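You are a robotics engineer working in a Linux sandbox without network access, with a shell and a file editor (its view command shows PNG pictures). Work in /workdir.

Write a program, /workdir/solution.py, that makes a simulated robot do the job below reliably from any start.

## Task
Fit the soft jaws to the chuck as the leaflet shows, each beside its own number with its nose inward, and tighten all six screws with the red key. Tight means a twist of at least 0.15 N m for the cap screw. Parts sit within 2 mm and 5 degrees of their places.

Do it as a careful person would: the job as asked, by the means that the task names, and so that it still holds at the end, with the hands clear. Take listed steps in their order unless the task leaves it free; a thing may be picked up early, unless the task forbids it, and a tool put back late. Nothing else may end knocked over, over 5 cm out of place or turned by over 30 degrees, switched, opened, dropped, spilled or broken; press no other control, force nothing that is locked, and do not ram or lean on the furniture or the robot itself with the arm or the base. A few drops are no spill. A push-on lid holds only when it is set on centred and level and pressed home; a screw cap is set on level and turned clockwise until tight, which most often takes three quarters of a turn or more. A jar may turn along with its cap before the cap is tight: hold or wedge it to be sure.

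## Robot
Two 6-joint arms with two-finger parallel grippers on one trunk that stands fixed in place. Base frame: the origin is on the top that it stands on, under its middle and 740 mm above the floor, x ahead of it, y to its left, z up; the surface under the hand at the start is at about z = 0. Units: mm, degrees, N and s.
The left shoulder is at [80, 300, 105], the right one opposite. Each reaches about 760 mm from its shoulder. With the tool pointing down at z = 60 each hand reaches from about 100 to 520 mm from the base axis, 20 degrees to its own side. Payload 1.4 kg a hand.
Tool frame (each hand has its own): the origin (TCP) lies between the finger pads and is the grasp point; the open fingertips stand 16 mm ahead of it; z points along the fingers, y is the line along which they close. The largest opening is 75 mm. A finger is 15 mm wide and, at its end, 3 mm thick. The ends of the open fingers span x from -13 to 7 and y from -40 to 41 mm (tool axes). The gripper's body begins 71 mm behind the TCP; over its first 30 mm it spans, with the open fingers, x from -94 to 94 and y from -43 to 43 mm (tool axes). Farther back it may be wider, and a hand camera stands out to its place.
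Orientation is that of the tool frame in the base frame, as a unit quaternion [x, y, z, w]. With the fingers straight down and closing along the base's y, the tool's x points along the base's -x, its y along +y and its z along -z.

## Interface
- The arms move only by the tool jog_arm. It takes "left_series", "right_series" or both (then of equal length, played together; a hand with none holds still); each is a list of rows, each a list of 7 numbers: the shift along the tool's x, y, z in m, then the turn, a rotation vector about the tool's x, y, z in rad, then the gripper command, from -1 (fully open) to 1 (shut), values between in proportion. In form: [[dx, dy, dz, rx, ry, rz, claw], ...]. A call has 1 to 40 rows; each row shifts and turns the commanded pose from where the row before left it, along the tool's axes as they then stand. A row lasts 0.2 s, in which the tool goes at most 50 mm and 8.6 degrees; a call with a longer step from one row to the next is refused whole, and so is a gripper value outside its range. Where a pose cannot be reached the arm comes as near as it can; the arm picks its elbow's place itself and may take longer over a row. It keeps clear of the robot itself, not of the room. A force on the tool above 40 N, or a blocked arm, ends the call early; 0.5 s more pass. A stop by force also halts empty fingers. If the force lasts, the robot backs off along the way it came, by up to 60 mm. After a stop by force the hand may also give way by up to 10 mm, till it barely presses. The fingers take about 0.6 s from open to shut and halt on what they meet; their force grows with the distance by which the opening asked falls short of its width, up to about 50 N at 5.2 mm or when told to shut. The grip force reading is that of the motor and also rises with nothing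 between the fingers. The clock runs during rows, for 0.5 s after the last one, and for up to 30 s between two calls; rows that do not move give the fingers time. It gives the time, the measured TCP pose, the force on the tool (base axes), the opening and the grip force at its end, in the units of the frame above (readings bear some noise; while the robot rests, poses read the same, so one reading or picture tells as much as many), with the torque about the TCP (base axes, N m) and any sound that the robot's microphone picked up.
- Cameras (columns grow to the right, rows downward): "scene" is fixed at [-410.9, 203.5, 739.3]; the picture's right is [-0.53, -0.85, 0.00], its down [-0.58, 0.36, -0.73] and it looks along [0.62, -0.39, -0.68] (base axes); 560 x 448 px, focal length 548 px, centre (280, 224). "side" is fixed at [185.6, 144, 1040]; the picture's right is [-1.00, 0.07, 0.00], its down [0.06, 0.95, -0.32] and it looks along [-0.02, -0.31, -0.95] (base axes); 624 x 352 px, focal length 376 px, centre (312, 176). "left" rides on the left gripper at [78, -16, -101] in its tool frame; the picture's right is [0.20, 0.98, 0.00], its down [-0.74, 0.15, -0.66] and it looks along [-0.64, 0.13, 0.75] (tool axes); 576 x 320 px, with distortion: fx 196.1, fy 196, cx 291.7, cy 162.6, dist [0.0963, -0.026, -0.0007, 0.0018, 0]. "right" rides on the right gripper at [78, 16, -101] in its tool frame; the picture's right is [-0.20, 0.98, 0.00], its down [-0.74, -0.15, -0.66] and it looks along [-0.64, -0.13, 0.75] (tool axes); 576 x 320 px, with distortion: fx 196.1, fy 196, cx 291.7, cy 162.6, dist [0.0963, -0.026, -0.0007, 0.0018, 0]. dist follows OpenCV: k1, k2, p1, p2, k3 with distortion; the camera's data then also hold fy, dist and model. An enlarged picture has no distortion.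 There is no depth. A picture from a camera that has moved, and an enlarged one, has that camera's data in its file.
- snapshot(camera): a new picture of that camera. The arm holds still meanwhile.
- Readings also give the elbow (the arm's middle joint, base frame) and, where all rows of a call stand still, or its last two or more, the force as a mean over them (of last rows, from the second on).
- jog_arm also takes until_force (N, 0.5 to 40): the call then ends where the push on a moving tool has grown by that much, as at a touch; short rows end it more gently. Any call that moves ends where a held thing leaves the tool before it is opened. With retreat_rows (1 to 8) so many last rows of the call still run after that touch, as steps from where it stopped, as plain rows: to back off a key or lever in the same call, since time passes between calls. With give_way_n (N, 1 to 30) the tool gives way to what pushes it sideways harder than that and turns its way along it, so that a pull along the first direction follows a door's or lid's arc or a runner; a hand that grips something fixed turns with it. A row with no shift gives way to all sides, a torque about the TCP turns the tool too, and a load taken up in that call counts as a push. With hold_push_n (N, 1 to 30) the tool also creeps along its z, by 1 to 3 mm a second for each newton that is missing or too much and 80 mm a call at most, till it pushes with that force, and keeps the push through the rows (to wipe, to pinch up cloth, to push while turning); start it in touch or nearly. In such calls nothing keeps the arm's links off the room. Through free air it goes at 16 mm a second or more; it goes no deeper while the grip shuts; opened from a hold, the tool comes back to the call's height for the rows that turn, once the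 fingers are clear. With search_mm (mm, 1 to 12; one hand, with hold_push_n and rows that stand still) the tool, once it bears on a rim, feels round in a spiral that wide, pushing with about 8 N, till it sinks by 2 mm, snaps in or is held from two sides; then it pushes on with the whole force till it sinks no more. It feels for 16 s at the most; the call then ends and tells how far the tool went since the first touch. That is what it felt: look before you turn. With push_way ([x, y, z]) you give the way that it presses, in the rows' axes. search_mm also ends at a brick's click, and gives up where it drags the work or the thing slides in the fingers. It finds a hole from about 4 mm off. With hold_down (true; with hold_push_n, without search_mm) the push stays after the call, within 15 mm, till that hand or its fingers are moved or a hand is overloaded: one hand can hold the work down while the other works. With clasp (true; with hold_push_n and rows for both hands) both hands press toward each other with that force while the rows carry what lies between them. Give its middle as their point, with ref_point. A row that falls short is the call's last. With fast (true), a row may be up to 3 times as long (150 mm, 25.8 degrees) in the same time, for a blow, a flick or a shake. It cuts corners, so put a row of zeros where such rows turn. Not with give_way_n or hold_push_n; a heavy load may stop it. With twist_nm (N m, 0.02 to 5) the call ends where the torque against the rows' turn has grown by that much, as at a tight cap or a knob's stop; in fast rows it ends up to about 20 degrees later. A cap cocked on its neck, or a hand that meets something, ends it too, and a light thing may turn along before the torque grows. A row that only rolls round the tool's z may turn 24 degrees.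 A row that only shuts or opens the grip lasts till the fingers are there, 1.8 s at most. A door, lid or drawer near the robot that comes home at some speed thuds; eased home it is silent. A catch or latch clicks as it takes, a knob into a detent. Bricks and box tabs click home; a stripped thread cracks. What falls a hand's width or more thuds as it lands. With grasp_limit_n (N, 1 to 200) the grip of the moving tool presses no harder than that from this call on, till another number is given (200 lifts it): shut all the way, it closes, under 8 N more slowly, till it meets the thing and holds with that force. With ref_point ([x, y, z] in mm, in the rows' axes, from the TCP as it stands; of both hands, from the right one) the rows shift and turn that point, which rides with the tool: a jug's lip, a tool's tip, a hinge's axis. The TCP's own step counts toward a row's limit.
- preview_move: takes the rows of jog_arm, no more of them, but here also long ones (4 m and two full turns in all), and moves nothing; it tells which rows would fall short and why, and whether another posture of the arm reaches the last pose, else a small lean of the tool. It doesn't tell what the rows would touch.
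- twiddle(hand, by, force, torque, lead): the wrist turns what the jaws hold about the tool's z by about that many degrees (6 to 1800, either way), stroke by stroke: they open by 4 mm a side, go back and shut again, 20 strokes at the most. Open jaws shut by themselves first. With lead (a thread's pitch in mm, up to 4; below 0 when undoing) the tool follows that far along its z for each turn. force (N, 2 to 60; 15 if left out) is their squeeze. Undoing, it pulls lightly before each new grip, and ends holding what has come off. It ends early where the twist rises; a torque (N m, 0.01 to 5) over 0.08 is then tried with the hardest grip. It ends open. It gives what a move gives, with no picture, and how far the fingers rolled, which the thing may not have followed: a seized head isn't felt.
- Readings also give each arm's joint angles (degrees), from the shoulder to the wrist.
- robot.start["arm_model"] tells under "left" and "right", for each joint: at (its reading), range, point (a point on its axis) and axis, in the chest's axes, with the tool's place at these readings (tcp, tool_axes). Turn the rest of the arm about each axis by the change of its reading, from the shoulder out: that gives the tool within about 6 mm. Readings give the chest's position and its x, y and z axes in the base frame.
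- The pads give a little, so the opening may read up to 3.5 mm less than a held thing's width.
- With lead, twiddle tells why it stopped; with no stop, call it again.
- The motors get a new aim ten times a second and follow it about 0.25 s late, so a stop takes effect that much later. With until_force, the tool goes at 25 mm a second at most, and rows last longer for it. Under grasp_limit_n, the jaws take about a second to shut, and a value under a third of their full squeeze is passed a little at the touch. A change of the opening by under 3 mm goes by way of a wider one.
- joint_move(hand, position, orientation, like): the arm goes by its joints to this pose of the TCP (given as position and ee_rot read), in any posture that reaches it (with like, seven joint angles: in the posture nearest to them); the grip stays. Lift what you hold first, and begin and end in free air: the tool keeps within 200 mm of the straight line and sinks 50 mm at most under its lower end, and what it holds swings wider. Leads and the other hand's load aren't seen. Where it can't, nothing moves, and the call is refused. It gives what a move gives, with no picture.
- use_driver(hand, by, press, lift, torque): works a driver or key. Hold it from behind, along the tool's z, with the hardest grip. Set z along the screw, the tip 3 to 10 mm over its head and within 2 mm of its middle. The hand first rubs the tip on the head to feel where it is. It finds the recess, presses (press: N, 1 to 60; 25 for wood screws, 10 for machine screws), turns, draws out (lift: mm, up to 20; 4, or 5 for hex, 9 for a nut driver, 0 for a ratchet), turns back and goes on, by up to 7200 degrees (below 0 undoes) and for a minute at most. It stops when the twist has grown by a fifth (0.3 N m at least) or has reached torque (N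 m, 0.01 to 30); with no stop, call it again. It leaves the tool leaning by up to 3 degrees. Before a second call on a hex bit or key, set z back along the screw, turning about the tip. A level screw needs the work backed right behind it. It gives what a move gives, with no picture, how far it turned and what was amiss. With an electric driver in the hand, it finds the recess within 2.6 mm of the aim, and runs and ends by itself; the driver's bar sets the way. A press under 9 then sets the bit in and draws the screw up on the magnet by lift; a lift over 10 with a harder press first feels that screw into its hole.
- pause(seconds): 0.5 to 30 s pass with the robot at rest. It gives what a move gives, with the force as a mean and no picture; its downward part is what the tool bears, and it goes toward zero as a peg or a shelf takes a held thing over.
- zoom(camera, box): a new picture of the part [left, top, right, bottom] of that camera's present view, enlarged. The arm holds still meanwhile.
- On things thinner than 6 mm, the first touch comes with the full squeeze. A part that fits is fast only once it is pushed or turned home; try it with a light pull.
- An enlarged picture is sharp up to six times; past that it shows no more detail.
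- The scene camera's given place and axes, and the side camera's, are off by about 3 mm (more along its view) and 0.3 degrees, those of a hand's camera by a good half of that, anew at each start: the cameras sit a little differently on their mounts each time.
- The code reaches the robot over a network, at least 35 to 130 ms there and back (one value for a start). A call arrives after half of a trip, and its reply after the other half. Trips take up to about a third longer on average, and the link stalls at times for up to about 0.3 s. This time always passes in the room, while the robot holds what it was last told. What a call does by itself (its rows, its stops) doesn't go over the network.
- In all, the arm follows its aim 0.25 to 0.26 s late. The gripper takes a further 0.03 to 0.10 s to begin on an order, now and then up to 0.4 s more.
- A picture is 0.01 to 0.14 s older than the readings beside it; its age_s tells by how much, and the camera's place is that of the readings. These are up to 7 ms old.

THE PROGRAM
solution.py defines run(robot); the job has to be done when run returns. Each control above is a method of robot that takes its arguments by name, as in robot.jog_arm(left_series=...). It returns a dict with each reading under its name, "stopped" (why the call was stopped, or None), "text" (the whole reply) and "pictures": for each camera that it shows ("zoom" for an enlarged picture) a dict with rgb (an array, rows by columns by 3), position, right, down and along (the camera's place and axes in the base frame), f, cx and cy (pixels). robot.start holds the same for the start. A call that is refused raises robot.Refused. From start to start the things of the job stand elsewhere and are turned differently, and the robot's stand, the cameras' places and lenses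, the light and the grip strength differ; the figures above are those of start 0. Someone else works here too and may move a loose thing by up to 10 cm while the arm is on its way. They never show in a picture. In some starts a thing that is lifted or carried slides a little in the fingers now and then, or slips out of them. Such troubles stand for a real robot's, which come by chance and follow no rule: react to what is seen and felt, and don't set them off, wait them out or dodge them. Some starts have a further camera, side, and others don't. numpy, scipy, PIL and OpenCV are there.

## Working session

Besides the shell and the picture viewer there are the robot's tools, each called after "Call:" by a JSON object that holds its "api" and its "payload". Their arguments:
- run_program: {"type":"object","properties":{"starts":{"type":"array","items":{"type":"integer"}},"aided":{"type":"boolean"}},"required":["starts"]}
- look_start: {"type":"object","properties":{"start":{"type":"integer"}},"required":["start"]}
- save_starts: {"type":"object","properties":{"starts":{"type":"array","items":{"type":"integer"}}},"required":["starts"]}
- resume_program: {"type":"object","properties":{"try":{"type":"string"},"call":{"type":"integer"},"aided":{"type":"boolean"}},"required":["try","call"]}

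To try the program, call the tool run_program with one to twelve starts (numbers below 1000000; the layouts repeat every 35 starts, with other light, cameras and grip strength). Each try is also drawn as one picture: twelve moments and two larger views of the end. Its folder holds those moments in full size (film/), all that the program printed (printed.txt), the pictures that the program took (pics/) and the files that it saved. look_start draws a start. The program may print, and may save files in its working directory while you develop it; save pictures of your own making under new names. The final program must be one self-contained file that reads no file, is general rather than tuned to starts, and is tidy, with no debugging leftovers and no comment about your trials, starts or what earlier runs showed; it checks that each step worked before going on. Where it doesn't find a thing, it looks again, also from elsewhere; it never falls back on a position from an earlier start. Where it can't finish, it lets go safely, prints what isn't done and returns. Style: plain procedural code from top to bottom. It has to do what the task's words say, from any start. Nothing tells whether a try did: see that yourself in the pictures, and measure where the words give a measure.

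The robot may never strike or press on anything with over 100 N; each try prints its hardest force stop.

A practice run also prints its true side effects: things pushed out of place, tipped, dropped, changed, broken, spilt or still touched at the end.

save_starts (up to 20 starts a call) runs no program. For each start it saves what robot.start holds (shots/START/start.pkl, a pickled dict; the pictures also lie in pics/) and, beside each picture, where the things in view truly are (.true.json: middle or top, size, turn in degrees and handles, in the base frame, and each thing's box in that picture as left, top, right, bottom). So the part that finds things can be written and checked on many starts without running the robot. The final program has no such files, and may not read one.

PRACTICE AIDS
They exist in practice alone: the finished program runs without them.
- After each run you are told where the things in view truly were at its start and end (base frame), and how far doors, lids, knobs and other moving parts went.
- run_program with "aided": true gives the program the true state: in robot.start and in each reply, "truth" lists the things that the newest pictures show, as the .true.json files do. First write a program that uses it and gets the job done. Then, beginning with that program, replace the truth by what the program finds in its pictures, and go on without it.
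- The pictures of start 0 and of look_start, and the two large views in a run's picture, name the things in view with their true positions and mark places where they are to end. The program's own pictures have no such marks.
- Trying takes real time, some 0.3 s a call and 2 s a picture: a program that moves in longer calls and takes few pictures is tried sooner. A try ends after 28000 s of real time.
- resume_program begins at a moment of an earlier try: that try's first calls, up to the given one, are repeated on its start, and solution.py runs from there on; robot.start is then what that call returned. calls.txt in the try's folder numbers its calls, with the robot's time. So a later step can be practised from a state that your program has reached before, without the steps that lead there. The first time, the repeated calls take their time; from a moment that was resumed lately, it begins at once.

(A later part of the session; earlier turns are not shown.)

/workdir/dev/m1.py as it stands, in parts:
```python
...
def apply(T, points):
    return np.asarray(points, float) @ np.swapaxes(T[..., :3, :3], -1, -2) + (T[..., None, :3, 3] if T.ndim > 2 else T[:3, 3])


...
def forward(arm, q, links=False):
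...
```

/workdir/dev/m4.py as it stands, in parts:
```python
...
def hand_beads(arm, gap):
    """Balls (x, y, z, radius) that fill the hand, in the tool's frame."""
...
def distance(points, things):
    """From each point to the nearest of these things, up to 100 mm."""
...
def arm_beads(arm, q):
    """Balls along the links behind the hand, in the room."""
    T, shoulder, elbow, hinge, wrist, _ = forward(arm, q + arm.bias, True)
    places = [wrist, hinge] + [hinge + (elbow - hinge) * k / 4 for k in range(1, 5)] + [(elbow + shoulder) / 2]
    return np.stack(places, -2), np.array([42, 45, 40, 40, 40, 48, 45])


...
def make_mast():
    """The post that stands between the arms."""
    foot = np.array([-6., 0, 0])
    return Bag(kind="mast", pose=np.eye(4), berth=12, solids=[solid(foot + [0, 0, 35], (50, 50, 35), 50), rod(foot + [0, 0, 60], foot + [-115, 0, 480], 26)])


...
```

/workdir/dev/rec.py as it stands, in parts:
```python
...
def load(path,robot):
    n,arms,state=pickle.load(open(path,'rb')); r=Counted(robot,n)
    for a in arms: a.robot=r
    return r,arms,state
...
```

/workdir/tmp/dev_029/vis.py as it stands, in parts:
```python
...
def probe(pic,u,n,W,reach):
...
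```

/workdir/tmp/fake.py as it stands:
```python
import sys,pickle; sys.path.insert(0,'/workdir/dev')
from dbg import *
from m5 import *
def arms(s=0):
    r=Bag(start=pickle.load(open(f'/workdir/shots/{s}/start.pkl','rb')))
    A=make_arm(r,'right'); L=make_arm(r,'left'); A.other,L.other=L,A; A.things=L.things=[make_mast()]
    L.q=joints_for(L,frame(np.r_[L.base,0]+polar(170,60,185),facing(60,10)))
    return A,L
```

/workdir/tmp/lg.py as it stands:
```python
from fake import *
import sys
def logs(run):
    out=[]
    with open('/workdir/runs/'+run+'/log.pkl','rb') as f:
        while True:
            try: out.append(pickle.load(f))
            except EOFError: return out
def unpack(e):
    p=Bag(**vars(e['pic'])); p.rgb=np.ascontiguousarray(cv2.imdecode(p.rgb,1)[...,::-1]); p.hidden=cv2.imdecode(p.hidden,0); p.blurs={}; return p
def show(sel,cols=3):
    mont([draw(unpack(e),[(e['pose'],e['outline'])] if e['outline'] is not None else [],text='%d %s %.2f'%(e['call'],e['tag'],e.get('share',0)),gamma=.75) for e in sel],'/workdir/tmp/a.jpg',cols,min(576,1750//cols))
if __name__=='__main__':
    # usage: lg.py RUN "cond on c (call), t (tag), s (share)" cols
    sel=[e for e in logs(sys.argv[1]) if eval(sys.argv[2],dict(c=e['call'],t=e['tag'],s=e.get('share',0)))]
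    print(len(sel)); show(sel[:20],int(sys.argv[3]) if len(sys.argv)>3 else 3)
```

```bash
cd /workdir/tmp; cat > pr.py <<'EOF'
from fake import *
import re,collections
o=pickle.load(open('/workdir/runs/034_start35/probe.pkl','rb'))
print(collections.Counter(re.sub(r'[-\d.]+','#',t[3])[:100] for t in o).most_common(12))
A,L=arms(0)
body=np.array(["body" in t[3] for t in o]); ok=np.array(["short" not in t[3] for t in o]); c=np.array([t[2] for t in o])
for lo in range(-30,75,8):
    k=(c>=lo)&(c<lo+8); print(lo,k.sum(),body[k].sum(),ok[k].sum())
for t in [t for t in o if 'body' in t[3] and t[2]>10][:30]: print(t[0][:3,3],t[1]/DEG,round(t[2]),t[3][28:130])
EOF
python pr.py
```

```text
[('every row is in reach', 777), ("right hand would fall short: row # (row #: the arm would meet the robot's body; short by # mm and # ", 423)]
-30 106 100 6
-22 97 79 18
-14 107 63 44
-6 87 42 45
2 104 48 56
10 100 20 80
18 94 24 70
26 100 24 76
34 100 19 81
42 72 4 68
50 233 0 233
58 0 0 0
66 0 0 0
74 0 0 0
[ -94.26 -126.2    34.43] [132.21  14.83 111.55  68.58 -11.25 -53.87] 27  row 2 (row 2: the arm would meet the robot's body; short by 130.0 mm and 60.0 degrees; another postur
[-112.98 -111.4    41.35] [131.61   9.16 114.13  56.71  -0.     5.42] 20  row 2 (row 2: the arm would meet the robot's body; short by 140.0 mm and 31.0 degrees; another postur
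[  43.9  -137.22   39.98] [ 80.05 -22.93 142.38  60.56  -0.    86.94] 36  row 2 (row 2: the arm would meet the robot's body; short by 38.0 mm and 9.0 degrees; no clear posture
[ 100.62 -157.15   33.  ] [ 52.11 -33.77 150.42  53.19  -6.38  58.19] 17  row 2 (row 2: the arm would meet the robot's body; short by 16.0 mm and 3.0 degrees; no clear posture
[  20.55 -163.19   32.76] [114.14 -11.43 137.14  71.86  20.82 108.2 ] 32  row 2 (row 2: the arm would meet the robot's body; short by 61.0 mm and 17.0 degrees; no clear postur
[-157.59   25.13   61.09] [130.25  26.55  86.35  67.09  -0.   -92.12] 11  row 2 (row 2: the arm would meet the robot's body; short by 246.0 mm and 112.0 degrees; another postu
[-189.32  -30.36   47.48] [132.27  20.66  96.85  52.92   9.34  43.9 ] 24  row 2 (row 2: the arm would meet the robot's body; short by 237.0 mm and 14.0 degrees; another postur
[ -24.28 -204.52   38.26] [118.73 -23.27 142.97  60.29  -0.    39.56] 24  row 2 (row 2: the arm would meet the robot's body; short by 77.0 mm and 8.0 degrees; no clear posture
[-172.91  -88.26   39.31] [132.2   18.71 102.54  58.76  -0.    43.58] 28  row 2 (row 2: the arm would meet the robot's body; short by 215.0 mm and 17.0 degrees; another postur
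[-116.62 -123.77  127.65] [133.09  -4.8  107.75  67.65  -8.79 -22.63] 36  row 2 (row 2: the arm would meet the robot's body; short by 90.0 mm and 32.0 degrees; another posture
[-183.78  -74.26   35.49] [134.82  24.9   94.73  60.37  -0.    18.36] 39  row 2 (row 2: the arm would meet the robot's body; short by 239.0 mm and 35.0 degrees; another postur
[-116.96 -114.49  153.36] [136.74   5.85  92.06  82.09  -0.   -18.24] 29  row 2 (row 2: the arm would meet the robot's body; short by 125.0 mm and 44.0 degrees; another postur
[-113.16  -38.62   31.15] [132.8   19.46 104.97  53.35  15.47  -8.28] 14  row 2 (row 2: the arm would meet the robot's body; short by 198.0 mm and 51.0 degrees; another postur
[-175.51  -17.     16.05] [134.85  39.76  77.52  76.32  -3.48 -75.93] 25  row 2 (row 2: the arm would meet the robot's body; short by 260.0 mm and 106.0 degrees; another postu
[-141.06 -169.53  121.46] [135.77  -2.06 108.42  70.05 -11.88  16.98] 40  row 2 (row 2: the arm would meet the robot's body; short by 95.0 mm and 19.0 degrees; another posture
[-123.05 -144.93  115.29] [127.35  -5.83 113.23  66.29  -9.39  34.11] 14  row 2 (row 2: the arm would meet the robot's body; short by 83.0 mm and 11.0 degrees; another posture
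[-138.66 -114.97  205.52] [119.63 -12.13 101.72  72.76 -41.81 -64.48] 24  row 2 (row 2: the arm would meet the robot's body; short by 17.0 mm and 7.0 degrees; no clear posture
[-132.98  -45.05   37.64] [132.14  20.33 100.72  58.95  -0.   -39.31] 16  row 2 (row 2: the arm would meet the robot's body; short by 189.0 mm and 66.0 degrees; another postur
[ -16.1  -142.5    70.94] [132.73   2.65 120.79  71.66  15.07 -10.43] 17  row 2 (row 2: the arm would meet the robot's body; short by 81.0 mm and 38.0 degrees; another posture
[-149.09  -95.62  129.85] [136.83  14.01  87.78  78.21  -0.    -7.78] 32  row 2 (row 2: the arm would meet the robot's body; short by 156.0 mm and 43.0 degrees; another postur
[ 90.14 108.08  34.65] [91.43 41.86 68.61 76.1  27.89 74.21] 24  row 2 (row 2: the arm would meet the robot's body; short by 117.0 mm and 13.0 degrees; another postur
[  81.39 -145.55   45.  ] [100.97 -46.84 153.42  55.49   2.31 -82.9 ] 13  row 2 (row 2: the arm would meet the robot's body; short by 21.0 mm and 18.0 degrees; no clear postur
[ -79.2  -132.99   35.54] [129.6    1.55 123.94  54.51  -0.     1.09] 21  row 2 (row 2: the arm would meet the robot's body; short by 109.0 mm and 28.0 degrees; another postur
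[-187.72  -29.87   95.57] [133.96  31.34  71.27  77.39  -0.   -11.98] 30  row 2 (row 2: the arm would meet the robot's body; short by 245.0 mm and 57.0 degrees; another postur
[-91.31 -82.02 151.29] [134.68  -0.32  99.33  76.04   4.36 -48.68] 11  row 2 (row 2: the arm would meet the robot's body; short by 112.0 mm and 56.0 degrees; another postur
[-189.64   12.7    36.07] [135.2   22.95  98.11  50.03   0.72 -85.42] 24  row 2 (row 2: the arm would meet the robot's body; short by 258.0 mm and 107.0 degrees; another postu
[-155.55 -154.38   36.72] [137.68   5.52 119.41  55.07  -0.    58.33] 47  row 2 (row 2: the arm would meet the robot's body; short by 145.0 mm and 8.0 degrees; another posture
[-182.54 -119.85   46.82] [137.05  14.86 105.82  59.32  -0.    49.36] 49  row 2 (row 2: the arm would meet the robot's body; short by 210.0 mm and 14.0 degrees; another postur
[-140.71  -83.66  123.78] [132.72  14.69  88.3   77.01  -0.     1.  ] 10  row 2 (row 2: the arm would meet the robot's body; short by 154.0 mm and 36.0 degrees; another postur
[-165.68  -87.24  183.1 ] [134.55 -12.78 106.75  51.61  -6.46  -9.33] 33  row 2 (row 2: the arm would meet the robot's body; short by 100.0 mm and 26.0 degrees; another postur
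```

```bash
cd /workdir/tmp; cat > pr.py <<'EOF'
from fake import *
import re,collections
o=pickle.load(open('/workdir/runs/034_start35/probe.pkl','rb'))
A,L=arms(0)
bad=np.array(["no clear" in t[3] for t in o]); ok=np.array(["short" not in t[3] for t in o])
q=np.array([t[1] for t in o]); T=forward(A,q)
hb=hand_beads(A,75); links,radii=arm_beads(A,q)
P=np.concatenate([apply(T,hb[:,:3]),links],1); R=np.r_[hb[:,3],radii]
m=make_mast(); m.berth=0
parts=[Bag(pose=m.pose,solids=[s]) for s in m.solids]
groups={'fing':np.nonzero(np.r_[hb[:,2]>-45,[False]*7])[0],'body':np.nonzero(np.r_[(hb[:,2]<=-45)&(np.arange(len(hb))<len(hb)-3),[False]*7])[0],'cam':np.arange(len(hb)-3,len(hb)),'links':np.arange(len(hb),len(hb)+7)}
F={}
for n,g in groups.items():
    for pn,p in zip(('foot','rod'),parts): F[n+'-'+pn]=(distance(P[:,g],[p])-R[g]).min(1)
    if n!='links': F[n+'-own']=(np.hypot(np.linalg.norm(P[:,g,:2]-A.base,axis=-1),np.maximum(P[:,g,2]-A.height,0))-60-R[g]).min(1)
for n,v in F.items(): print(n,'ok pct',np.percentile(v[ok],[0,1,3,10]))
thr={n:np.percentile(v[ok],0.5) for n,v in F.items()}
left=bad.copy()
for n,v in F.items(): print(n,(bad&(v<thr[n])).sum()); left&=~(v<thr[n])
print(bad.sum(),left.sum()); print(list(F))
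for k in np.nonzero(left)[0]: print(T[k,:3,3].round(),(q[k]/DEG).round(),np.array([v[k] for v in F.values()]).round())
print(A.base,A.height)
EOF
python pr.py | cut -c1-200 | head -90
```

```text
fing-foot ok pct [-10.46   0.63   6.5   27.5 ]
fing-rod ok pct [-14.16   3.04   8.19  24.09]
fing-own ok pct [ 8.39 15.57 27.18 52.54]
body-foot ok pct [ 0.   13.13 22.67 46.62]
body-rod ok pct [-11.1   -1.86   5.19  22.56]
body-own ok pct [ 6.28 19.34 29.58 54.11]
cam-foot ok pct [-9.16 24.12 53.19 76.  ]
cam-rod ok pct [-13.97  -2.17  20.35  45.82]
cam-own ok pct [-3.17  9.08 24.75 56.21]
links-foot ok pct [52. 52. 52. 52.]
links-rod ok pct [ 1.52 29.09 47.44 52.  ]
fing-foot 28
fing-rod 44
fing-own 26
body-foot 13
body-rod 63
body-own 31
cam-foot 2
cam-rod 12
cam-own 24
links-foot 0
links-rod 68
229 44
['fing-foot', 'fing-rod', 'fing-own', 'body-foot', 'body-rod', 'body-own', 'cam-foot', 'cam-rod', 'cam-own', 'links-foot', 'links-rod']
[  44. -137.   40.] [ 80. -23. 142.  61.  -0.  87.] [ 48.  73.  42.  51.  64.  36.  74.  61. 103.  52.  52.]
[ -31. -157.   85.] [106. -11. 126.  68. -18.  -8.] [ 27.  23. 101.  42.  16. 101.  76.  76.  35.  52.  41.]
[ 101. -157.   33.] [ 52. -34. 150.  53.  -6.  58.] [90. 90. 27. 64. 64. 17. 76. 76. 60. 52. 52.]
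[  21. -163.   32.] [114. -11. 137.  72.  21. 108.] [ 51.  75.  33.  44.  64.  32.  76.  76. 108.  52.  52.]
[ -24. -204.   38.] [119. -23. 143.  60.  -0.  40.] [65. 87. 27. 61. 64. 24. 76. 76. 39. 52. 52.]
[  0. -62. 161.] [ 94.  -4. 100.  84.  -0.  76.] [ 74.  -1. 147.  64.   2. 154.  76.  20. 226.  52.  52.]
[  11. -116.   68.] [118.  -6. 125.  73.  -1. -87.] [ 17.  32.  79.  35.  23.  81.  76.  68. 141.  52.  24.]
[ 52. -31. 115.] [91.  9. 97. 74. -0.  6.] [ 28.   1. 201.  64.   2. 206.  76.  57. 137.  52.  51.]
[-139. -115.  205.] [120. -12. 102.  73. -42. -64.] [ 90.  57. 184.  64.  36. 181.  76.  64. 151.  52.  36.]
[-155.   21.  108.] [130.  28.  74.  78.  -0. -77.] [ 79.  70. 272.  64.  60. 270.  76.   0. 300.  52.  16.]
[  -2. -125.   49.] [117. -10. 131.  56.  10.   6.] [ 17.   8. 121.  31.   5. 111.  76.  76.  22.  52.  39.]
[   6. -100.  102.] [117. -13. 121.  72.  -0. -76.] [ 19.  22.  93.  64.  18.  94.  76.  76. 144.  52.  45.]
[-180.  -47.   97.] [130.  26.  79.  75.  -0.  28.] [ 89.  73. 261.  64.  60. 260.  76.  76. 223.  52.  17.]
[  31. -120.   67.] [106.  -9. 127.  62.   7.  -4.] [ 27.  31. 112.  39.   8. 110.  76.  76.  30.  52.  30.]
[  62. -184.   16.] [ 90. -15. 144.  58.  10.  36.] [51. 74. 32. 41. 64. 31. 76. 76. 21. 52. 52.]
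[  58. -154.   59.] [105. -22. 138.  65.  -0. -56.] [32. 47. 34. 43. 42. 31. 76. 76. 55. 52. 52.]
[ 130. -164.   12.] [ 46. -25. 150.  55.  -0.  93.] [90. 90. 27. 64. 64. 21. 67. 76. 88. 52. 52.]
[-161.  -15.  101.] [130.  30.  73.  78.  -0. -18.] [ 81.  74. 282.  64.  64. 282.  76.  40. 210.  52.  17.]
[  46. -103.   52.] [106. -12. 132.  60.  -0. -73.] [  2.  18.  81.  26.  13.  76.  76.  76. 115.  52.  46.]
[44. 79. 50.] [86. 23. 93. 61. -0. 84.] [  4.  28. 260.  25.  32. 253.  71.  39. 309.  52.  52.]
[69.  0. 96.] [ 80.  16.  95.  70. -16.  -1.] [ 20.  13. 231.  64.  33. 231.  76.  76. 152.  52.  52.]
[ -86. -104.   19.] [113.  -5. 136.  43. -34. -79.] [ 30.  54. 123.  15.  28. 113.  28.  51. 127.  52.  23.]
[  61. -156.   57.] [ 74. -25. 139.  66.  -0.  66.] [70. 90. 28. 64. 64. 24. 76. 76. 87. 52. 52.]
[  44. -157.   33.] [109. -19. 142.  58.  -0. -46.] [19. 43. 39. 22. 37. 35. 76. 76. 27. 52. 52.]
[ 35. 120.  12.] [ 96.  46.  66.  68.  -0. -27.] [ 37.  61. 333.  34.  58. 330.  32.  44. 257.  52.  25.]
[ -50. -202.   56.] [125. -13. 133.  63. -14.  -8.] [60. 80. 81. 55. 64. 80. 76. 76.  5. 52. 52.]
[  97. -138.   14.] [ 92. -18. 146.  53.  -0. -80.] [25. 48. 48. 19. 44. 42. 76. 76. 83. 52. 52.]
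[ 184. -212.   16.] [ 63. -50. 163.  44.  37.  54.] [90. 90. 39. 64. 64. 19. 76. 76. 18. 52. 52.]
[83. 39. 60.] [ 84.   9. 110.  46. -14. -40.] [ -0.  22. 233.  34.  21. 223.  76.  76. 165.  52.  52.]
[  45. -191.   87.] [102. -27. 133.  73.  -0.  -9.] [77. 90. 42. 64. 64. 46. 76. 76.  6. 52. 52.]
[125. 129.  18.] [81. 51. 55. 74. -0. -1.] [ 90.  90. 369.  64.  64. 364.  59.  76. 267.  52.  52.]
[-165.   33.  139.] [130.  22.  76.  75.  -0. -92.] [ 90.  58. 283.  64.  45. 279.  76.  23. 331.  52.  13.]
[  40. -149.   35.] [132. -14. 144.  55.  23. -31.] [33. 57. 40. 36. 56. 36. 76. 76. 16. 52. 52.]
[104. -19.  49.] [ 88.  15. 105.  67.  -3. -70.] [  7.   1. 176.  20.  -2. 174.  76.  76. 197.  52.  51.]
[ -67. -121.   54.] [113. -14. 134.  55.  -1.  84.] [ 16.   6.  98.  32.   2.  90.  76.  76. 150.  52.  47.]
[   7. -136.   84.] [113. -12. 125.  68.  -0. -20.] [36.  8. 92. 58.  3. 93. 76. 76. 40. 52. 41.]
[66.  0. 89.] [ 91.  16.  95.  69.  -0. -18.] [  2.   1. 222.  63.   1. 221.  76.  60. 150.  52.  47.]
[  -2. -174.   35.] [106.  -7. 134.  69.   5.  72.] [ 30.  53.  37.  19.  43.  39.  76.  76. 105.  52.  37.]
[   6. -170.   19.] [104. -16. 143.  53.  -0.  27.] [21. 45. 53. 16. 37. 50. 76. 76. 20. 52. 52.]
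[   5. -200.   59.] [ 83. -14. 140.  69. -21.  11.] [42. 66. 19. 41. 58. 23. 76. 76. 24. 52. 52.]
[ 67. -46.  51.] [ 80.   4. 118.  58.  -0.  56.] [ -1.  22. 144.  26.  29. 140.  62.  17. 167.  52.  52.]
[-35. -96.  47.] [114. -11. 132.  49. -11. -45.] [ -2.  13. 119.  21.   5. 110.  76.  76.  70.  52.  30.]
[-148. -119.  187.] [124.  -6.  99.  73. -13.  48.] [ 90.  21. 182.  64.  11. 182.  76.  76. 210.  52.  19.]
[  36. -102.   74.] [108. -11. 127.  65.  -0. -64.] [  9.  10.  85.  48.   3.  83.  76.  76. 109.  52.  38.]
[  60. -300.] 105.0
```

```bash
cd /workdir/tmp; cat > pr2.py <<'EOF'
from fake import *
from scipy.optimize import minimize
o=pickle.load(open('/workdir/runs/034_start35/probe.pkl','rb'))
A,L=arms(0)
bad=np.array(["no clear" in t[3] for t in o]); ok=np.array(["short" not in t[3] for t in o])
k=bad|ok; o=[t for t,a in zip(o,k) if a]; bad=bad[k]; ok=ok[k]
q=np.array([t[1] for t in o]); T=forward(A,q)
hb=hand_beads(A,75); links,radii=arm_beads(A,q)
P=np.concatenate([apply(T,hb[:,:3]),links],1); R=np.r_[hb[:,3],radii]; nh=len(hb)
def seg(P,a,b):
    d=b-a; s=np.clip((P-a)@d/(d@d),0,1); return np.linalg.norm(P-a-s[...,None]*d,axis=-1)
def parts(v):
    fx,fy,fr,fh,ax,ay,bx,by,rr,orad,oh,lr=v
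    R2=R.copy(); R2[nh:]+=lr
    r=np.hypot(P[...,0]-fx,P[...,1]-fy)-fr; h=P[...,2]-fh
    foot=np.hypot(np.maximum(r,0),np.maximum(h,0))+np.minimum(np.maximum(r,h),0)
    rod=seg(P,np.array([ax,ay,60]),np.array([bx,by,480]))-rr
    own=np.hypot(np.linalg.norm(P[:,:nh,:2]-A.base,axis=-1),np.maximum(P[:,:nh,2]-oh,0))-orad
    return np.c_[(foot-R2).min(1),(rod-R2).min(1),(own-R[:nh]).min(1)]
v0=np.array([-6,0,55,70,-6,0,-121,0,30,80,105,0.])
def loss(v):
    c=parts(v).min(1); return np.sum(np.minimum(np.logaddexp(0,np.where(bad,c,-c)/3),4+.1*np.abs(c)/3))+.002*np.sum((v-v0)**2)
r=minimize(loss,v0,method='Powell',options=dict(maxfev=2500,xtol=.1)); print(r.x,r.fun,loss(v0))
c=parts(r.x); cm=c.min(1)
for lo in range(-30,50,5):
    k=(cm>=lo)&(cm<lo+5); print(lo,bad[k].sum(),ok[k].sum())
for k in np.nonzero(bad&(cm>6))[0]: print(T[k,:3,3].round(),(q[k]/DEG).round(),c[k].round(),o[k][3][78:110])
EOF
python pr2.py | cut -c1-200 | head -70
```

```text
[  -6.87    5.6    58.96   43.3     8.02    2.72 -179.9    -1.17   25.62   77.02   84.97   47.54] 162.09586733814956 328.6207176448393
-30 16 0
-25 17 2
-20 21 2
-15 26 1
-10 24 4
-5 18 15
0 18 31
5 7 44
10 2 48
15 2 33
20 2 50
25 0 66
30 0 51
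35 0 43
40 0 40
45 0 36
[  44. -137.   40.] [ 80. -23. 142.  61.  -0.  87.] [50. 63. 20.] ; short by 38.0 mm and 9.0 degre
[  21. -163.   32.] [114. -11. 137.  72.  21. 108.] [51. 12. 16.] ; short by 61.0 mm and 17.0 degr
[ -24. -204.   38.] [119. -23. 143.  60.  -0.  40.] [68. 52.  8.] ; short by 77.0 mm and 8.0 degre
[ 14.  -5. 217.] [101.   4.  79.  84.  13.  42.] [156.   9. 216.] ; short by 19.0 mm and 1.0 degre
[  62. -184.   16.] [ 90. -15. 144.  58.  10.  36.] [41. 46.  8.] ; short by 20.0 mm and 2.0 degre
[  58. -154.   59.] [105. -22. 138.  65.  -0. -56.] [51. 44. 18.] ; short by 27.0 mm and 18.0 degr
[  61. -156.   57.] [ 74. -25. 139.  66.  -0.  66.] [73. 90. 11.] ; short by 35.0 mm and 6.0 degre
[  44. -157.   33.] [109. -19. 142.  58.  -0. -46.] [28. 35. 17.] ; short by 29.0 mm and 16.0 degr
[  97. -138.   14.] [ 92. -18. 146.  53.  -0. -80.] [23. 44. 25.] ; short by 9.0 mm and 7.0 degree
[  45. -191.   87.] [102. -27. 133.  73.  -0.  -9.] [94. 65.  8.] ; short by 15.0 mm and 6.0 degre
[125. 129.  18.] [81. 51. 55. 74. -0. -1.] [ 71.  59. 251.] ; short by 5.0 mm and 1.0 degree
[  40. -149.   35.] [132. -14. 144.  55.  23. -31.] [34. 49.  9.] ; short by 8.0 mm and 5.0 degree
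[   6. -170.   19.] [104. -16. 143.  53.  -0.  27.] [21. 26.  8.] ; short by 29.0 mm and 4.0 degre
```

```bash
cd /workdir/tmp; cat > pr3.py <<'EOF'
exec(open('pr2.py').read().split('def parts')[0])
def parts(v):
    fx,fr,fh,ax,bx,rr,orad,oh,cx,cr,lr,ur=v
    R2=R.copy(); R2[nh:]+=lr
    r=np.hypot(P[...,0]-fx,P[...,1])-fr; h=P[...,2]-fh
    foot=np.hypot(np.maximum(r,0),np.maximum(h,0))+np.minimum(np.maximum(r,h),0)
    rod=seg(P,np.array([ax,0,60]),np.array([bx,0,480]))-rr
    rod2=seg(P,np.array([ax,0,60]),np.array([cx,0,480]))-cr
    own=np.hypot(np.linalg.norm(P[:,:nh,:2]-A.base,axis=-1),np.maximum(P[:,:nh,2]-oh,0))-orad
    _,sh,el,*_=forward(A,q,True); d=(el-sh)[:,None]; s=np.clip(((P[:,:nh]-sh[:,None])*d).sum(-1)/(d*d).sum(-1),0,1)
    up=np.linalg.norm(P[:,:nh]-sh[:,None]-s[...,None]*d,axis=-1)-ur
    return np.c_[(foot-R2).min(1),(rod-R2).min(1),(rod2-R2).min(1),(own-R[:nh]).min(1),(up-R[:nh]).min(1)]
v0=np.array([-6,55,60,-6,-150,35,80,95,0,30,0.,50])
def loss(v):
    c=parts(v).min(1); return np.sum(np.minimum(np.logaddexp(0,np.where(bad,c,-c)/3),4+.1*np.abs(c)/3))+.001*np.sum((v-v0)**2)
r=minimize(loss,v0,method='Powell',options=dict(maxfev=2500,xtol=.1)); print(r.x,r.fun,loss(v0))
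c=parts(r.x); cm=c.min(1)
for lo in range(-30,40,5):
    k=(cm>=lo)&(cm<lo+5); print(lo,bad[k].sum(),ok[k].sum())
for k in np.nonzero(bad&(cm>6))[0]: print(T[k,:3,3].round(),(q[k]/DEG).round(),c[k].round(),o[k][3][78:110])
EOF
python pr3.py | cut -c1-200 | head -70; cat tab.py | head -20
```

```text
[ -43.49   43.59  124.06   11.84 -225.25   28.33   77.51   81.08  -84.17   -7.92   13.08   23.53] 182.79808635412962 678.7034168031513
-30 16 0
-25 19 1
-20 25 0
-15 29 0
-10 29 7
-5 23 15
0 12 35
5 8 38
10 5 37
15 5 36
20 3 46
25 0 50
30 0 65
35 0 48
[  44. -137.   40.] [ 80. -23. 142.  61.  -0.  87.] [46. 58. 97. 20. 53.] ; short by 38.0 mm and 9.0 degre
[ -31. -157.   85.] [106. -11. 126.  68. -18.  -8.] [ 7. 14. 47. 36. 32.] ; short by 13.0 mm and 4.0 degre
[  21. -163.   32.] [114. -11. 137.  72.  21. 108.] [55. 51. 67. 16. 49.] ; short by 61.0 mm and 17.0 degr
[ -24. -204.   38.] [119. -23. 143.  60.  -0.  40.] [ 55.  76. 113.   8.  41.] ; short by 77.0 mm and 8.0 degre
[  11. -116.   68.] [118.  -6. 125.  73.  -1. -87.] [10. 21. 42. 64. 96.] ; short by 47.0 mm and 41.0 degr
[-139. -115.  205.] [120. -12. 102.  73. -42. -64.] [ 95.  18.  52. 146. 157.] ; short by 17.0 mm and 7.0 degre
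[   6. -100.  102.] [117. -13. 121.  72.  -0. -76.] [ 12.  18.  47.  82. 110.] ; short by 20.0 mm and 16.0 degr
[ 82. -53.  17.] [ 77.   6. 124.  48.  -2.  35.] [ 42.   7.  43. 107. 137.] ; short by 7.0 mm and 0.0 degree
[  62. -184.   16.] [ 90. -15. 144.  58.  10.  36.] [74. 52. 88.  8. 45.] ; short by 20.0 mm and 2.0 degre
[  58. -154.   59.] [105. -22. 138.  65.  -0. -56.] [31. 39. 74. 18. 48.] ; short by 27.0 mm and 18.0 degr
[44. 79. 50.] [86. 23. 93. 61. -0. 84.] [ 30.  13.  49. 236. 219.] ; short by 99.0 mm and 14.0 degr
[  61. -156.   57.] [ 74. -25. 139.  66.  -0.  66.] [ 90.  84. 116.  12.  41.] ; short by 35.0 mm and 6.0 degre
[  44. -157.   33.] [109. -19. 142.  58.  -0. -46.] [26. 35. 72. 18. 51.] ; short by 29.0 mm and 16.0 degr
[ 35. 120.  12.] [ 96.  46.  66.  68.  -0. -27.] [ 46.  33.  22. 241. 170.] ; short by 124.0 mm and 27.0 deg
[  97. -138.   14.] [ 92. -18. 146.  53.  -0. -80.] [44. 38. 74. 24. 63.] ; short by 9.0 mm and 7.0 degree
[83. 39. 60.] [ 84.   9. 110.  46. -14. -40.] [ 22.   6.  38. 151. 176.] ; short by 7.0 mm and 2.0 degree
[125. 129.  18.] [81. 51. 55. 74. -0. -1.] [ 81.  63.  91. 251. 146.] ; short by 5.0 mm and 1.0 degree
[  40. -149.   35.] [132. -14. 144.  55.  23. -31.] [33. 56. 96. 11. 37.] ; short by 8.0 mm and 5.0 degree
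[ 61. -30. 173.] [ 98.   7.  87.  84.  11. -10.] [ 40.  14.   7. 160.  89.] ; short by 5.0 mm and 2.0 degree
[  -2. -174.   35.] [106.  -7. 134.  69.   5.  72.] [44. 35. 46. 19. 55.] ; short by 62.0 mm and 8.0 degre
[   6. -170.   19.] [104. -16. 143.  53.  -0.  27.] [22. 36. 75.  9. 44.] ; short by 29.0 mm and 4.0 degre
import pickle, numpy as np, json, glob
for s in range(35):
    d=pickle.load(open(f'shots/{s}/start.pkl','rb'))
    T={}
    for f in glob.glob(f'shots/{s}/pics/*.true.json'):
        for t in json.load(open(f))['things']:
            T[(t['name'],tuple(t['centre']))]=t
    print(s,'L',d['left_position'],'R',d['right_position'], d['chest position'])
    by={}
    for (n,c),t in T.items(): by.setdefault(n,[]).append('(%d,%d,%d|%d%s)'%(*c,t['yaw'],'' if t['tilt']==0 else ' t%d'%t['tilt']))
    print('   ',' ; '.join(n[:9]+' '+''.join(v) for n,v in sorted(by.items())))
```

```bash
cd /workdir; head -5 runs/030_start36/calls.txt | cut -c1-300; grep -l "out of reach" runs/*/calls.txt runs/*/trace.txt 2>/dev/null; grep -h "STOP" runs/0[23]*/printed.txt | cut -c1-90 | sed 's/[0-9.]\+/#/g' | sort | uniq -c; grep -n "feel\|deeper\|release\|in hole\|^jaw \|in hand\|^pick\|CHECK\|TROUBLE" runs/030_start36/printed.txt | cut -c1-170 | sed -n 20,110p
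```

```text
1 3.0 s jog_arm
2 6.0 s jog_arm
3 6.1 s zoom
4 8.8 s jog_arm
5 8.9 s zoom
      6 STOP stopped in row # (left hand): the arm was blocked (forearm on something outside); the
      2 STOP stopped in row # (left hand): the arm was blocked (hand on something outside); the co
     24 STOP stopped in row # (left hand): the arm was blocked; the commanded pose is now the meas
      1 STOP stopped in row # (right hand): the held thing left the tool; the commanded pose is no
86:in hand 0.82 56 [-0.42  0.05 -0.22  0.19  0.09  0.29] [0.53 0.29 0.31 0.52 0.29 0.22] gap 25.9
89:CHECKPOINT s4 call 158
90:jaw merits [1] [1.92] [2.]
91:jaw hover 0.9 103 [-1.49  0.85 -0.    0.27  0.42  1.06]
93:in hand 0.86 71 [ 0.47  0.22 -0.32  0.11  0.61 -0.14] [0.22 0.21 0.19 0.4  0.17 0.22] gap 25.9
94:in hand 0.86 71 [ 0.02  0.04 -0.03  0.06  0.02  0.01] [0.21 0.21 0.18 0.4  0.16 0.21] gap 25.9
100:CHECKPOINT s5 call 183
101:pick 1.99 [ 524.4 -287.2    5. ] [ 1.75 34.71 76.6  50.26  0.64  0.04] angle 20 30
105:in hand 0.82 27 [ 1.29 -0.13  0.03 -0.78  1.06 -0.  ] [0.69 0.11 0.64 0.49 2.46 1.  ] gap 11.9
106:in hand 0.94 32 [ 1.45 -0.2  -1.26 -0.53 -3.56 -0.  ] [0.52 0.09 0.6  0.33 0.9  1.  ] gap 11.9
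107:jaw 2.0 0.96 101 [ 0.34 -1.78  0.06 -0.8  -0.5   0.19]
108:   feel 0 [-0.16 -0.55  0.58]
109:   feel 1 [-0.11 -0.66  0.71]
110:   feel 2 [ 0.19 -0.96  0.93]
111:   feel 3 [-0.59  0.44  0.86]
112:   feel 4 [-0.31  0.24  0.86]
113:   feel 5 [-0.04 -0.18  0.74]
114:   feel 6 [ 0.82 -1.56  0.5 ]
115:TROUBLE a screw doesn't find its hole
117:CHECKPOINT s6 call 215
118:in hand 0.91 30 [ 0.3   0.24 -0.16  0.4  -0.23 -0.  ] [0.53 0.09 0.6  0.34 0.88 1.  ] gap 11.7
119:jaw 2.0 0.96 105 [ 0.74 -0.55  0.05 -0.63 -0.65  0.15]
120:   feel 0 [-1.11 -0.47  0.47]
121:   feel 1 [-0.51 -0.93  0.58]
122:   feel 2 [-0.35 -0.62  0.63]
123:   feel 3 [-1.09  0.26  0.71]
124:   feel 4 [-0.58  0.26  0.67]
125:   feel 5 [-0.38 -0.06  0.41]
126:   feel 6 [ 0.73 -0.98  0.74]
127:TROUBLE a screw doesn't find its hole
129:CHECKPOINT s7 call 233
130:in hand 1.0 33 [-0.02  0.19 -0.19  0.45  0.67 -0.  ] [0.53 0.09 0.6  0.34 0.91 1.  ] gap 11.7
131:jaw 2.0 0.97 105 [ 0.73 -1.17  0.15 -0.72 -0.71  0.16]
132:   feel 0 [-1.18  0.15  0.08]
133:   feel 1 [-0.66 -0.56  0.48]
134:   feel 2 [-0.75 -0.48  0.55]
135:   feel 3 [-1.24  0.79  0.5 ]
136:   feel 4 [-1.12  0.81  0.49]
137:   feel 5 [-0.76  0.19  0.32]
138:   feel 6 [-0.15 -0.44  0.17]
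139:TROUBLE a screw doesn't find its hole
141:CHECKPOINT s8 call 250
142:in hand 0.94 31 [ 0.01  0.06 -0.12  0.2   0.39  0.  ] [0.53 0.09 0.59 0.34 0.92 1.  ] gap 11.7
143:jaw 2.0 0.96 101 [ 0.89 -0.11 -0.21 -0.69 -0.62 -0.07]
144:   feel 0 [ 1.23  0.32 -4.85]
145:   deeper [  1.24   0.36 -12.59]
146:   release [  2.52   1.25 -22.23]
147:   in hole 0.47 14 [-2.81 -2.28 -0.91 -1.33  0.3   0.  ]
149:CHECKPOINT s9 call 265
150:pick 1.97 [ 431.59 -243.75   -1.38] [  9.53  15.7  105.77  40.51   5.68  14.49] angle 20 30
154:in hand 0.82 28 [ 1.52 -0.55  0.6  -1.5   2.24 -0.  ] [0.7  0.11 0.63 0.46 2.49 1.  ] gap 11.5
155:in hand 0.8 28 [ 0.72 -0.11 -1.83 -0.38 -1.1  -0.  ] [0.54 0.1  0.56 0.36 1.05 1.  ] gap 11.5
156:jaw 2.0 0.96 95 [ 0.69 -1.55  0.01 -0.72 -0.55 -0.1 ]
157:   feel 0 [ 0.89 -1.37 -5.55]
158:   deeper [  1.77  -2.01 -13.98]
159:   release [  1.93  -1.71 -22.79]
160:   in hole 0.43 13 [-2.28  1.55 -4.06  1.08  6.46  0.05]
162:CHECKPOINT s10 call 291
163:pick 1.99 [ 375.28 -396.09   -1.32] [-16.95   6.31 117.11  38.33  -0.67  -3.43] angle 20 30
165:TROUBLE the screw isn't where it was seen
167:CHECKPOINT s11 call 296
170:pick 1.98 [ 376.19 -395.11   -1.01] [-16.62   6.59 116.68  38.65  -0.4   -3.17] angle 20 30
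172:TROUBLE the screw isn't where it was seen
174:CHECKPOINT s12 call 304
177:pick 1.98 [ 375.32 -395.3    -0.83] [-16.66   6.76 116.39  39.13  -0.36  -3.22] angle 20 30
181:in hand 0.88 30 [ 1.    0.05  0.19 -0.61  1.08 -0.  ] [0.68 0.11 0.63 0.47 2.43 1.  ] gap 11.5
182:in hand 0.85 28 [ 0.68 -0.09 -0.48 -0.09 -0.14  0.  ] [0.7  0.11 0.67 0.49 2.49 1.  ] gap 11.5
183:jaw 2.0 0.92 131 [-1.24  0.3   0.73  0.38  0.32  0.11]
184:   feel 0 [-0.1   0.24 -4.96]
185:   deeper [  0.86  -0.16 -10.63]
186:   release [  1.18  -0.1  -21.96]
187:   in hole 0.47 14 [-1.18 -0.97 -2.67 -2.79  2.36 -0.05]
189:CHECKPOINT s13 call 333
190:pick 1.95 [ 437.59 -459.92   -1.31] [-21.72  23.31  95.28  44.27   7.91  20.38] angle 20 30
194:in hand 1.0 33 [ 1.06  1.27  0.29  1.11 -2.84  0.  ] [0.52 0.1  0.6  0.35 0.88 1.  ] gap 11.7
195:in hand 0.79 26 [ 0.07 -0.1   0.02 -0.2  -0.23 -0.  ] [0.62 0.12 0.72 0.43 0.99 1.  ] gap 11.7
196:jaw 1.92 0.87 61 [-1.43  0.6   0.36  0.3  -0.07  0.17]
197:   feel 0 [-0.47  0.16  1.65]
198:   feel 1 [-0.12 -0.08  1.76]
199:   feel 2 [ 0.57 -0.08 -8.03]
200:   deeper [  1.5   -0.91 -11.67]
201:   release [  2.22  -1.75 -20.78]
202:   in hole 0.5 15 [-0.8  -0.23 -4.93 -1.16  5.06 -0.28]
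204:CHECKPOINT s14 call 368
205:pick 1.79 [ 651.84 -211.1    -1.43] [ 8.65 48.04 62.9  29.52  0.46 -0.55] angle 40 30
209:in hand 0.86 36 [ 2.45 -0.86 -1.43 -0.99  4.63 -0.  ] [0.68 0.11 0.18 0.4  2.47 1.  ] gap 11.9
210:in hand 0.88 37 [ 0.55 -0.08 -0.18 -0.15  0.08  0.  ] [0.64 0.1  0.16 0.39 2.46 1.  ] gap 11.9
211:jaw 2.0 0.83 105 [ 0.78 -0.1  -1.3   0.6  -0.38  0.25]
212:   feel 0 [ 0.33 -1.21  1.06]
213:   feel 1 [ 1.12 -1.23  1.37]
214:   feel 2 [ 1.52 -1.02 -1.64]
```

```bash
cd /workdir; f=$(grep -l "left the tool" runs/*/printed.txt); echo $f; grep -B8 -A6 "left the tool" $f | cut -c1-200; for r in runs/0[23]*; do echo $r $(grep -c "^grasp" $r/printed.txt) $(wc -l < $r/calls.txt); done | awk '$2>0'
```

```text
runs/030_start35/printed.txt
jaw hover 0.93 88 [-0.97  2.58  3.11  1.9   0.32  0.42]
grasp jaw 25.9 50.0
in hand 0.44 27 [-0.69 -1.76  1.51 -0.28 -0.38  0.97] [0.7  0.65 0.43 1.08 0.74 0.82] gap 25.4
in hand 0.97 72 [  0.19   0.5  -19.59   0.71   0.37  -0.27] [0.37 0.31 0.31 0.62 0.4  0.22] gap 25.4
in hand 0.95 74 [-0.02  0.02 -0.01 -0.02  0.01 -0.08] [0.34 0.28 0.29 0.56 0.37 0.21] gap 25.4
chuck 0.0 0 [ 0.  0.  0.  0.  0. -0.]
   down [ 182.29 -182.57  -13.79   -0.89    1.31  143.41]
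   rubbed [ 182.98 -182.54  -11.32   -0.96    1.5   143.29]
STOP stopped in row 5 (right hand): the held thing left the tool; the commanded pose is now the measured one 0.0
TROUBLE the jaw slipped from the fingers
== step 2 at 181 s cpu 22
CHECKPOINT s2 call 158
lookout right [ 63.24 -60.02 195.  ] 75 spot_jaws 41.0 of 41.8
jaw? 0 [  58.79 -166.02   22.  ] 0.56 0.41 47 [  89.9  -181.64  -21.25] -35
jaw? 0 [  66.06 -155.75   22.  ] 0.59 0.3 35 [  79.76 -171.07    0.98] -37
runs/027_start5 1 419
runs/028_start5 1 371
runs/029_start36 5 177
runs/030_start35 4 639
runs/030_start36 10 402
runs/030_start46 2 235
runs/030_start62 5 759
runs/031_start35 1 161
```

```bash
cd /workdir; grep -h "block?" runs/030_*/printed.txt runs/029*/printed.txt | cut -c1-140; cd tmp; python lg.py 030_start35 "t=='block'" 3
```

```text
block? [ 377.04 -303.95   20.  ] 0.35 0.28 24 [ 371.97 -334.41   -0.1 ] 135
block? [ 106.49 -397.77   20.  ] 0.28 0.32 7 [  81.86 -377.51   -0.  ] 98
block? [ 400.68 -243.62   20.  ] 0.41 0.16 15 [ 411.63 -232.12   -0.32] 140
block? [ 399.27 -281.53   20.  ] 0.53 0.49 43 [ 376.32 -264.11    0.34] 135
block? [  27.76 -209.41   20.  ] 0.26 0.22 10 [  30.11 -185.25    0.15] 90
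block? [ 362.04 -286.06   20.  ] 0.48 0.5 48 [ 378.74 -267.87    0.63] 135
block? [ 449.79 -292.16   20.  ] 0.39 0.26 11 [ 439.17 -300.19   -0.07] 47
block? [ 466.69 -296.32   20.  ] 0.32 0.2 8 [ 454.54 -284.96   -0.37] 115
block? [ 379.85 -242.5    20.  ] 0.4 0.27 19 [ 360.   -230.24   -0.02] 118
block? [ 474.61 -306.44   20.  ] 0.41 0.3 25 [ 466.99 -332.61   -0.25] 135
block? [ 501.93 -350.54   20.  ] 0.65 0.21 13 [ 504.27 -330.75   -0.31] 39
block? [ 496.72 -247.11   20.  ] 0.32 0.13 10 [ 500.   -267.45    0.21] 1
block? [ 510.2  -337.04   20.  ] 0.68 0.93 75 [ 508.02 -305.57   -1.68] 136
block? [  84.31 -222.41   20.  ] 0.21 0.21 19 [ 127.42 -223.61    0.66] 46
block? [ 362.13 -243.75   20.  ] 0.5 0.31 30 [ 404.68 -267.94   -0.25] 136
block? [ 151.47 -531.66   20.  ] 0.39 0.35 17 [ 166.5  -576.17    0.02] 136
block? [  67.94 -212.73   20.  ] 0.27 0.24 23 [  77.67 -258.79    0.15] 88
block? [ 465.43 -264.44   20.  ] 0.25 0.0 0 [ 483.62 -285.82   -0.06] 40
block? [ 401.9 -313.5   20. ] 0.53 0.27 19 [ 397.25 -291.64   -0.51] 39
block? [ 378.08 -205.52   20.  ] 0.37 0.26 16 [ 379.6  -242.19    0.11] 21
block? [ 407.41 -299.04   20.  ] 0.45 0.84 64 [ 399.64 -262.17   -0.79] 136
block? [ 556.35 -388.72   20.  ] 0.44 0.27 26 [ 552.63 -364.84   -0.  ] 47
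block? [ 565.63 -325.09   20.  ] 0.45 0.77 74 [ 578.99 -364.5     0.39] 136
block? [ 480.42 -269.48   20.  ] 0.51 0.36 35 [ 475.86 -304.22    1.14] 49
block? [ 509.22 -340.85   20.  ] 0.57 0.75 62 [ 508.57 -304.78   -5.71] 136
block? [ 403.12 -315.45   20.  ] 0.59 0.33 21 [ 398.61 -292.16   -1.68] 42
block? [ 360.71 -214.04   20.  ] 0.54 0.32 19 [ 378.9  -234.97    3.06] 134
block? [ 401.65 -231.72   20.  ] 0.69 0.86 42 [ 400.83 -263.92   -6.59] 137
9
```

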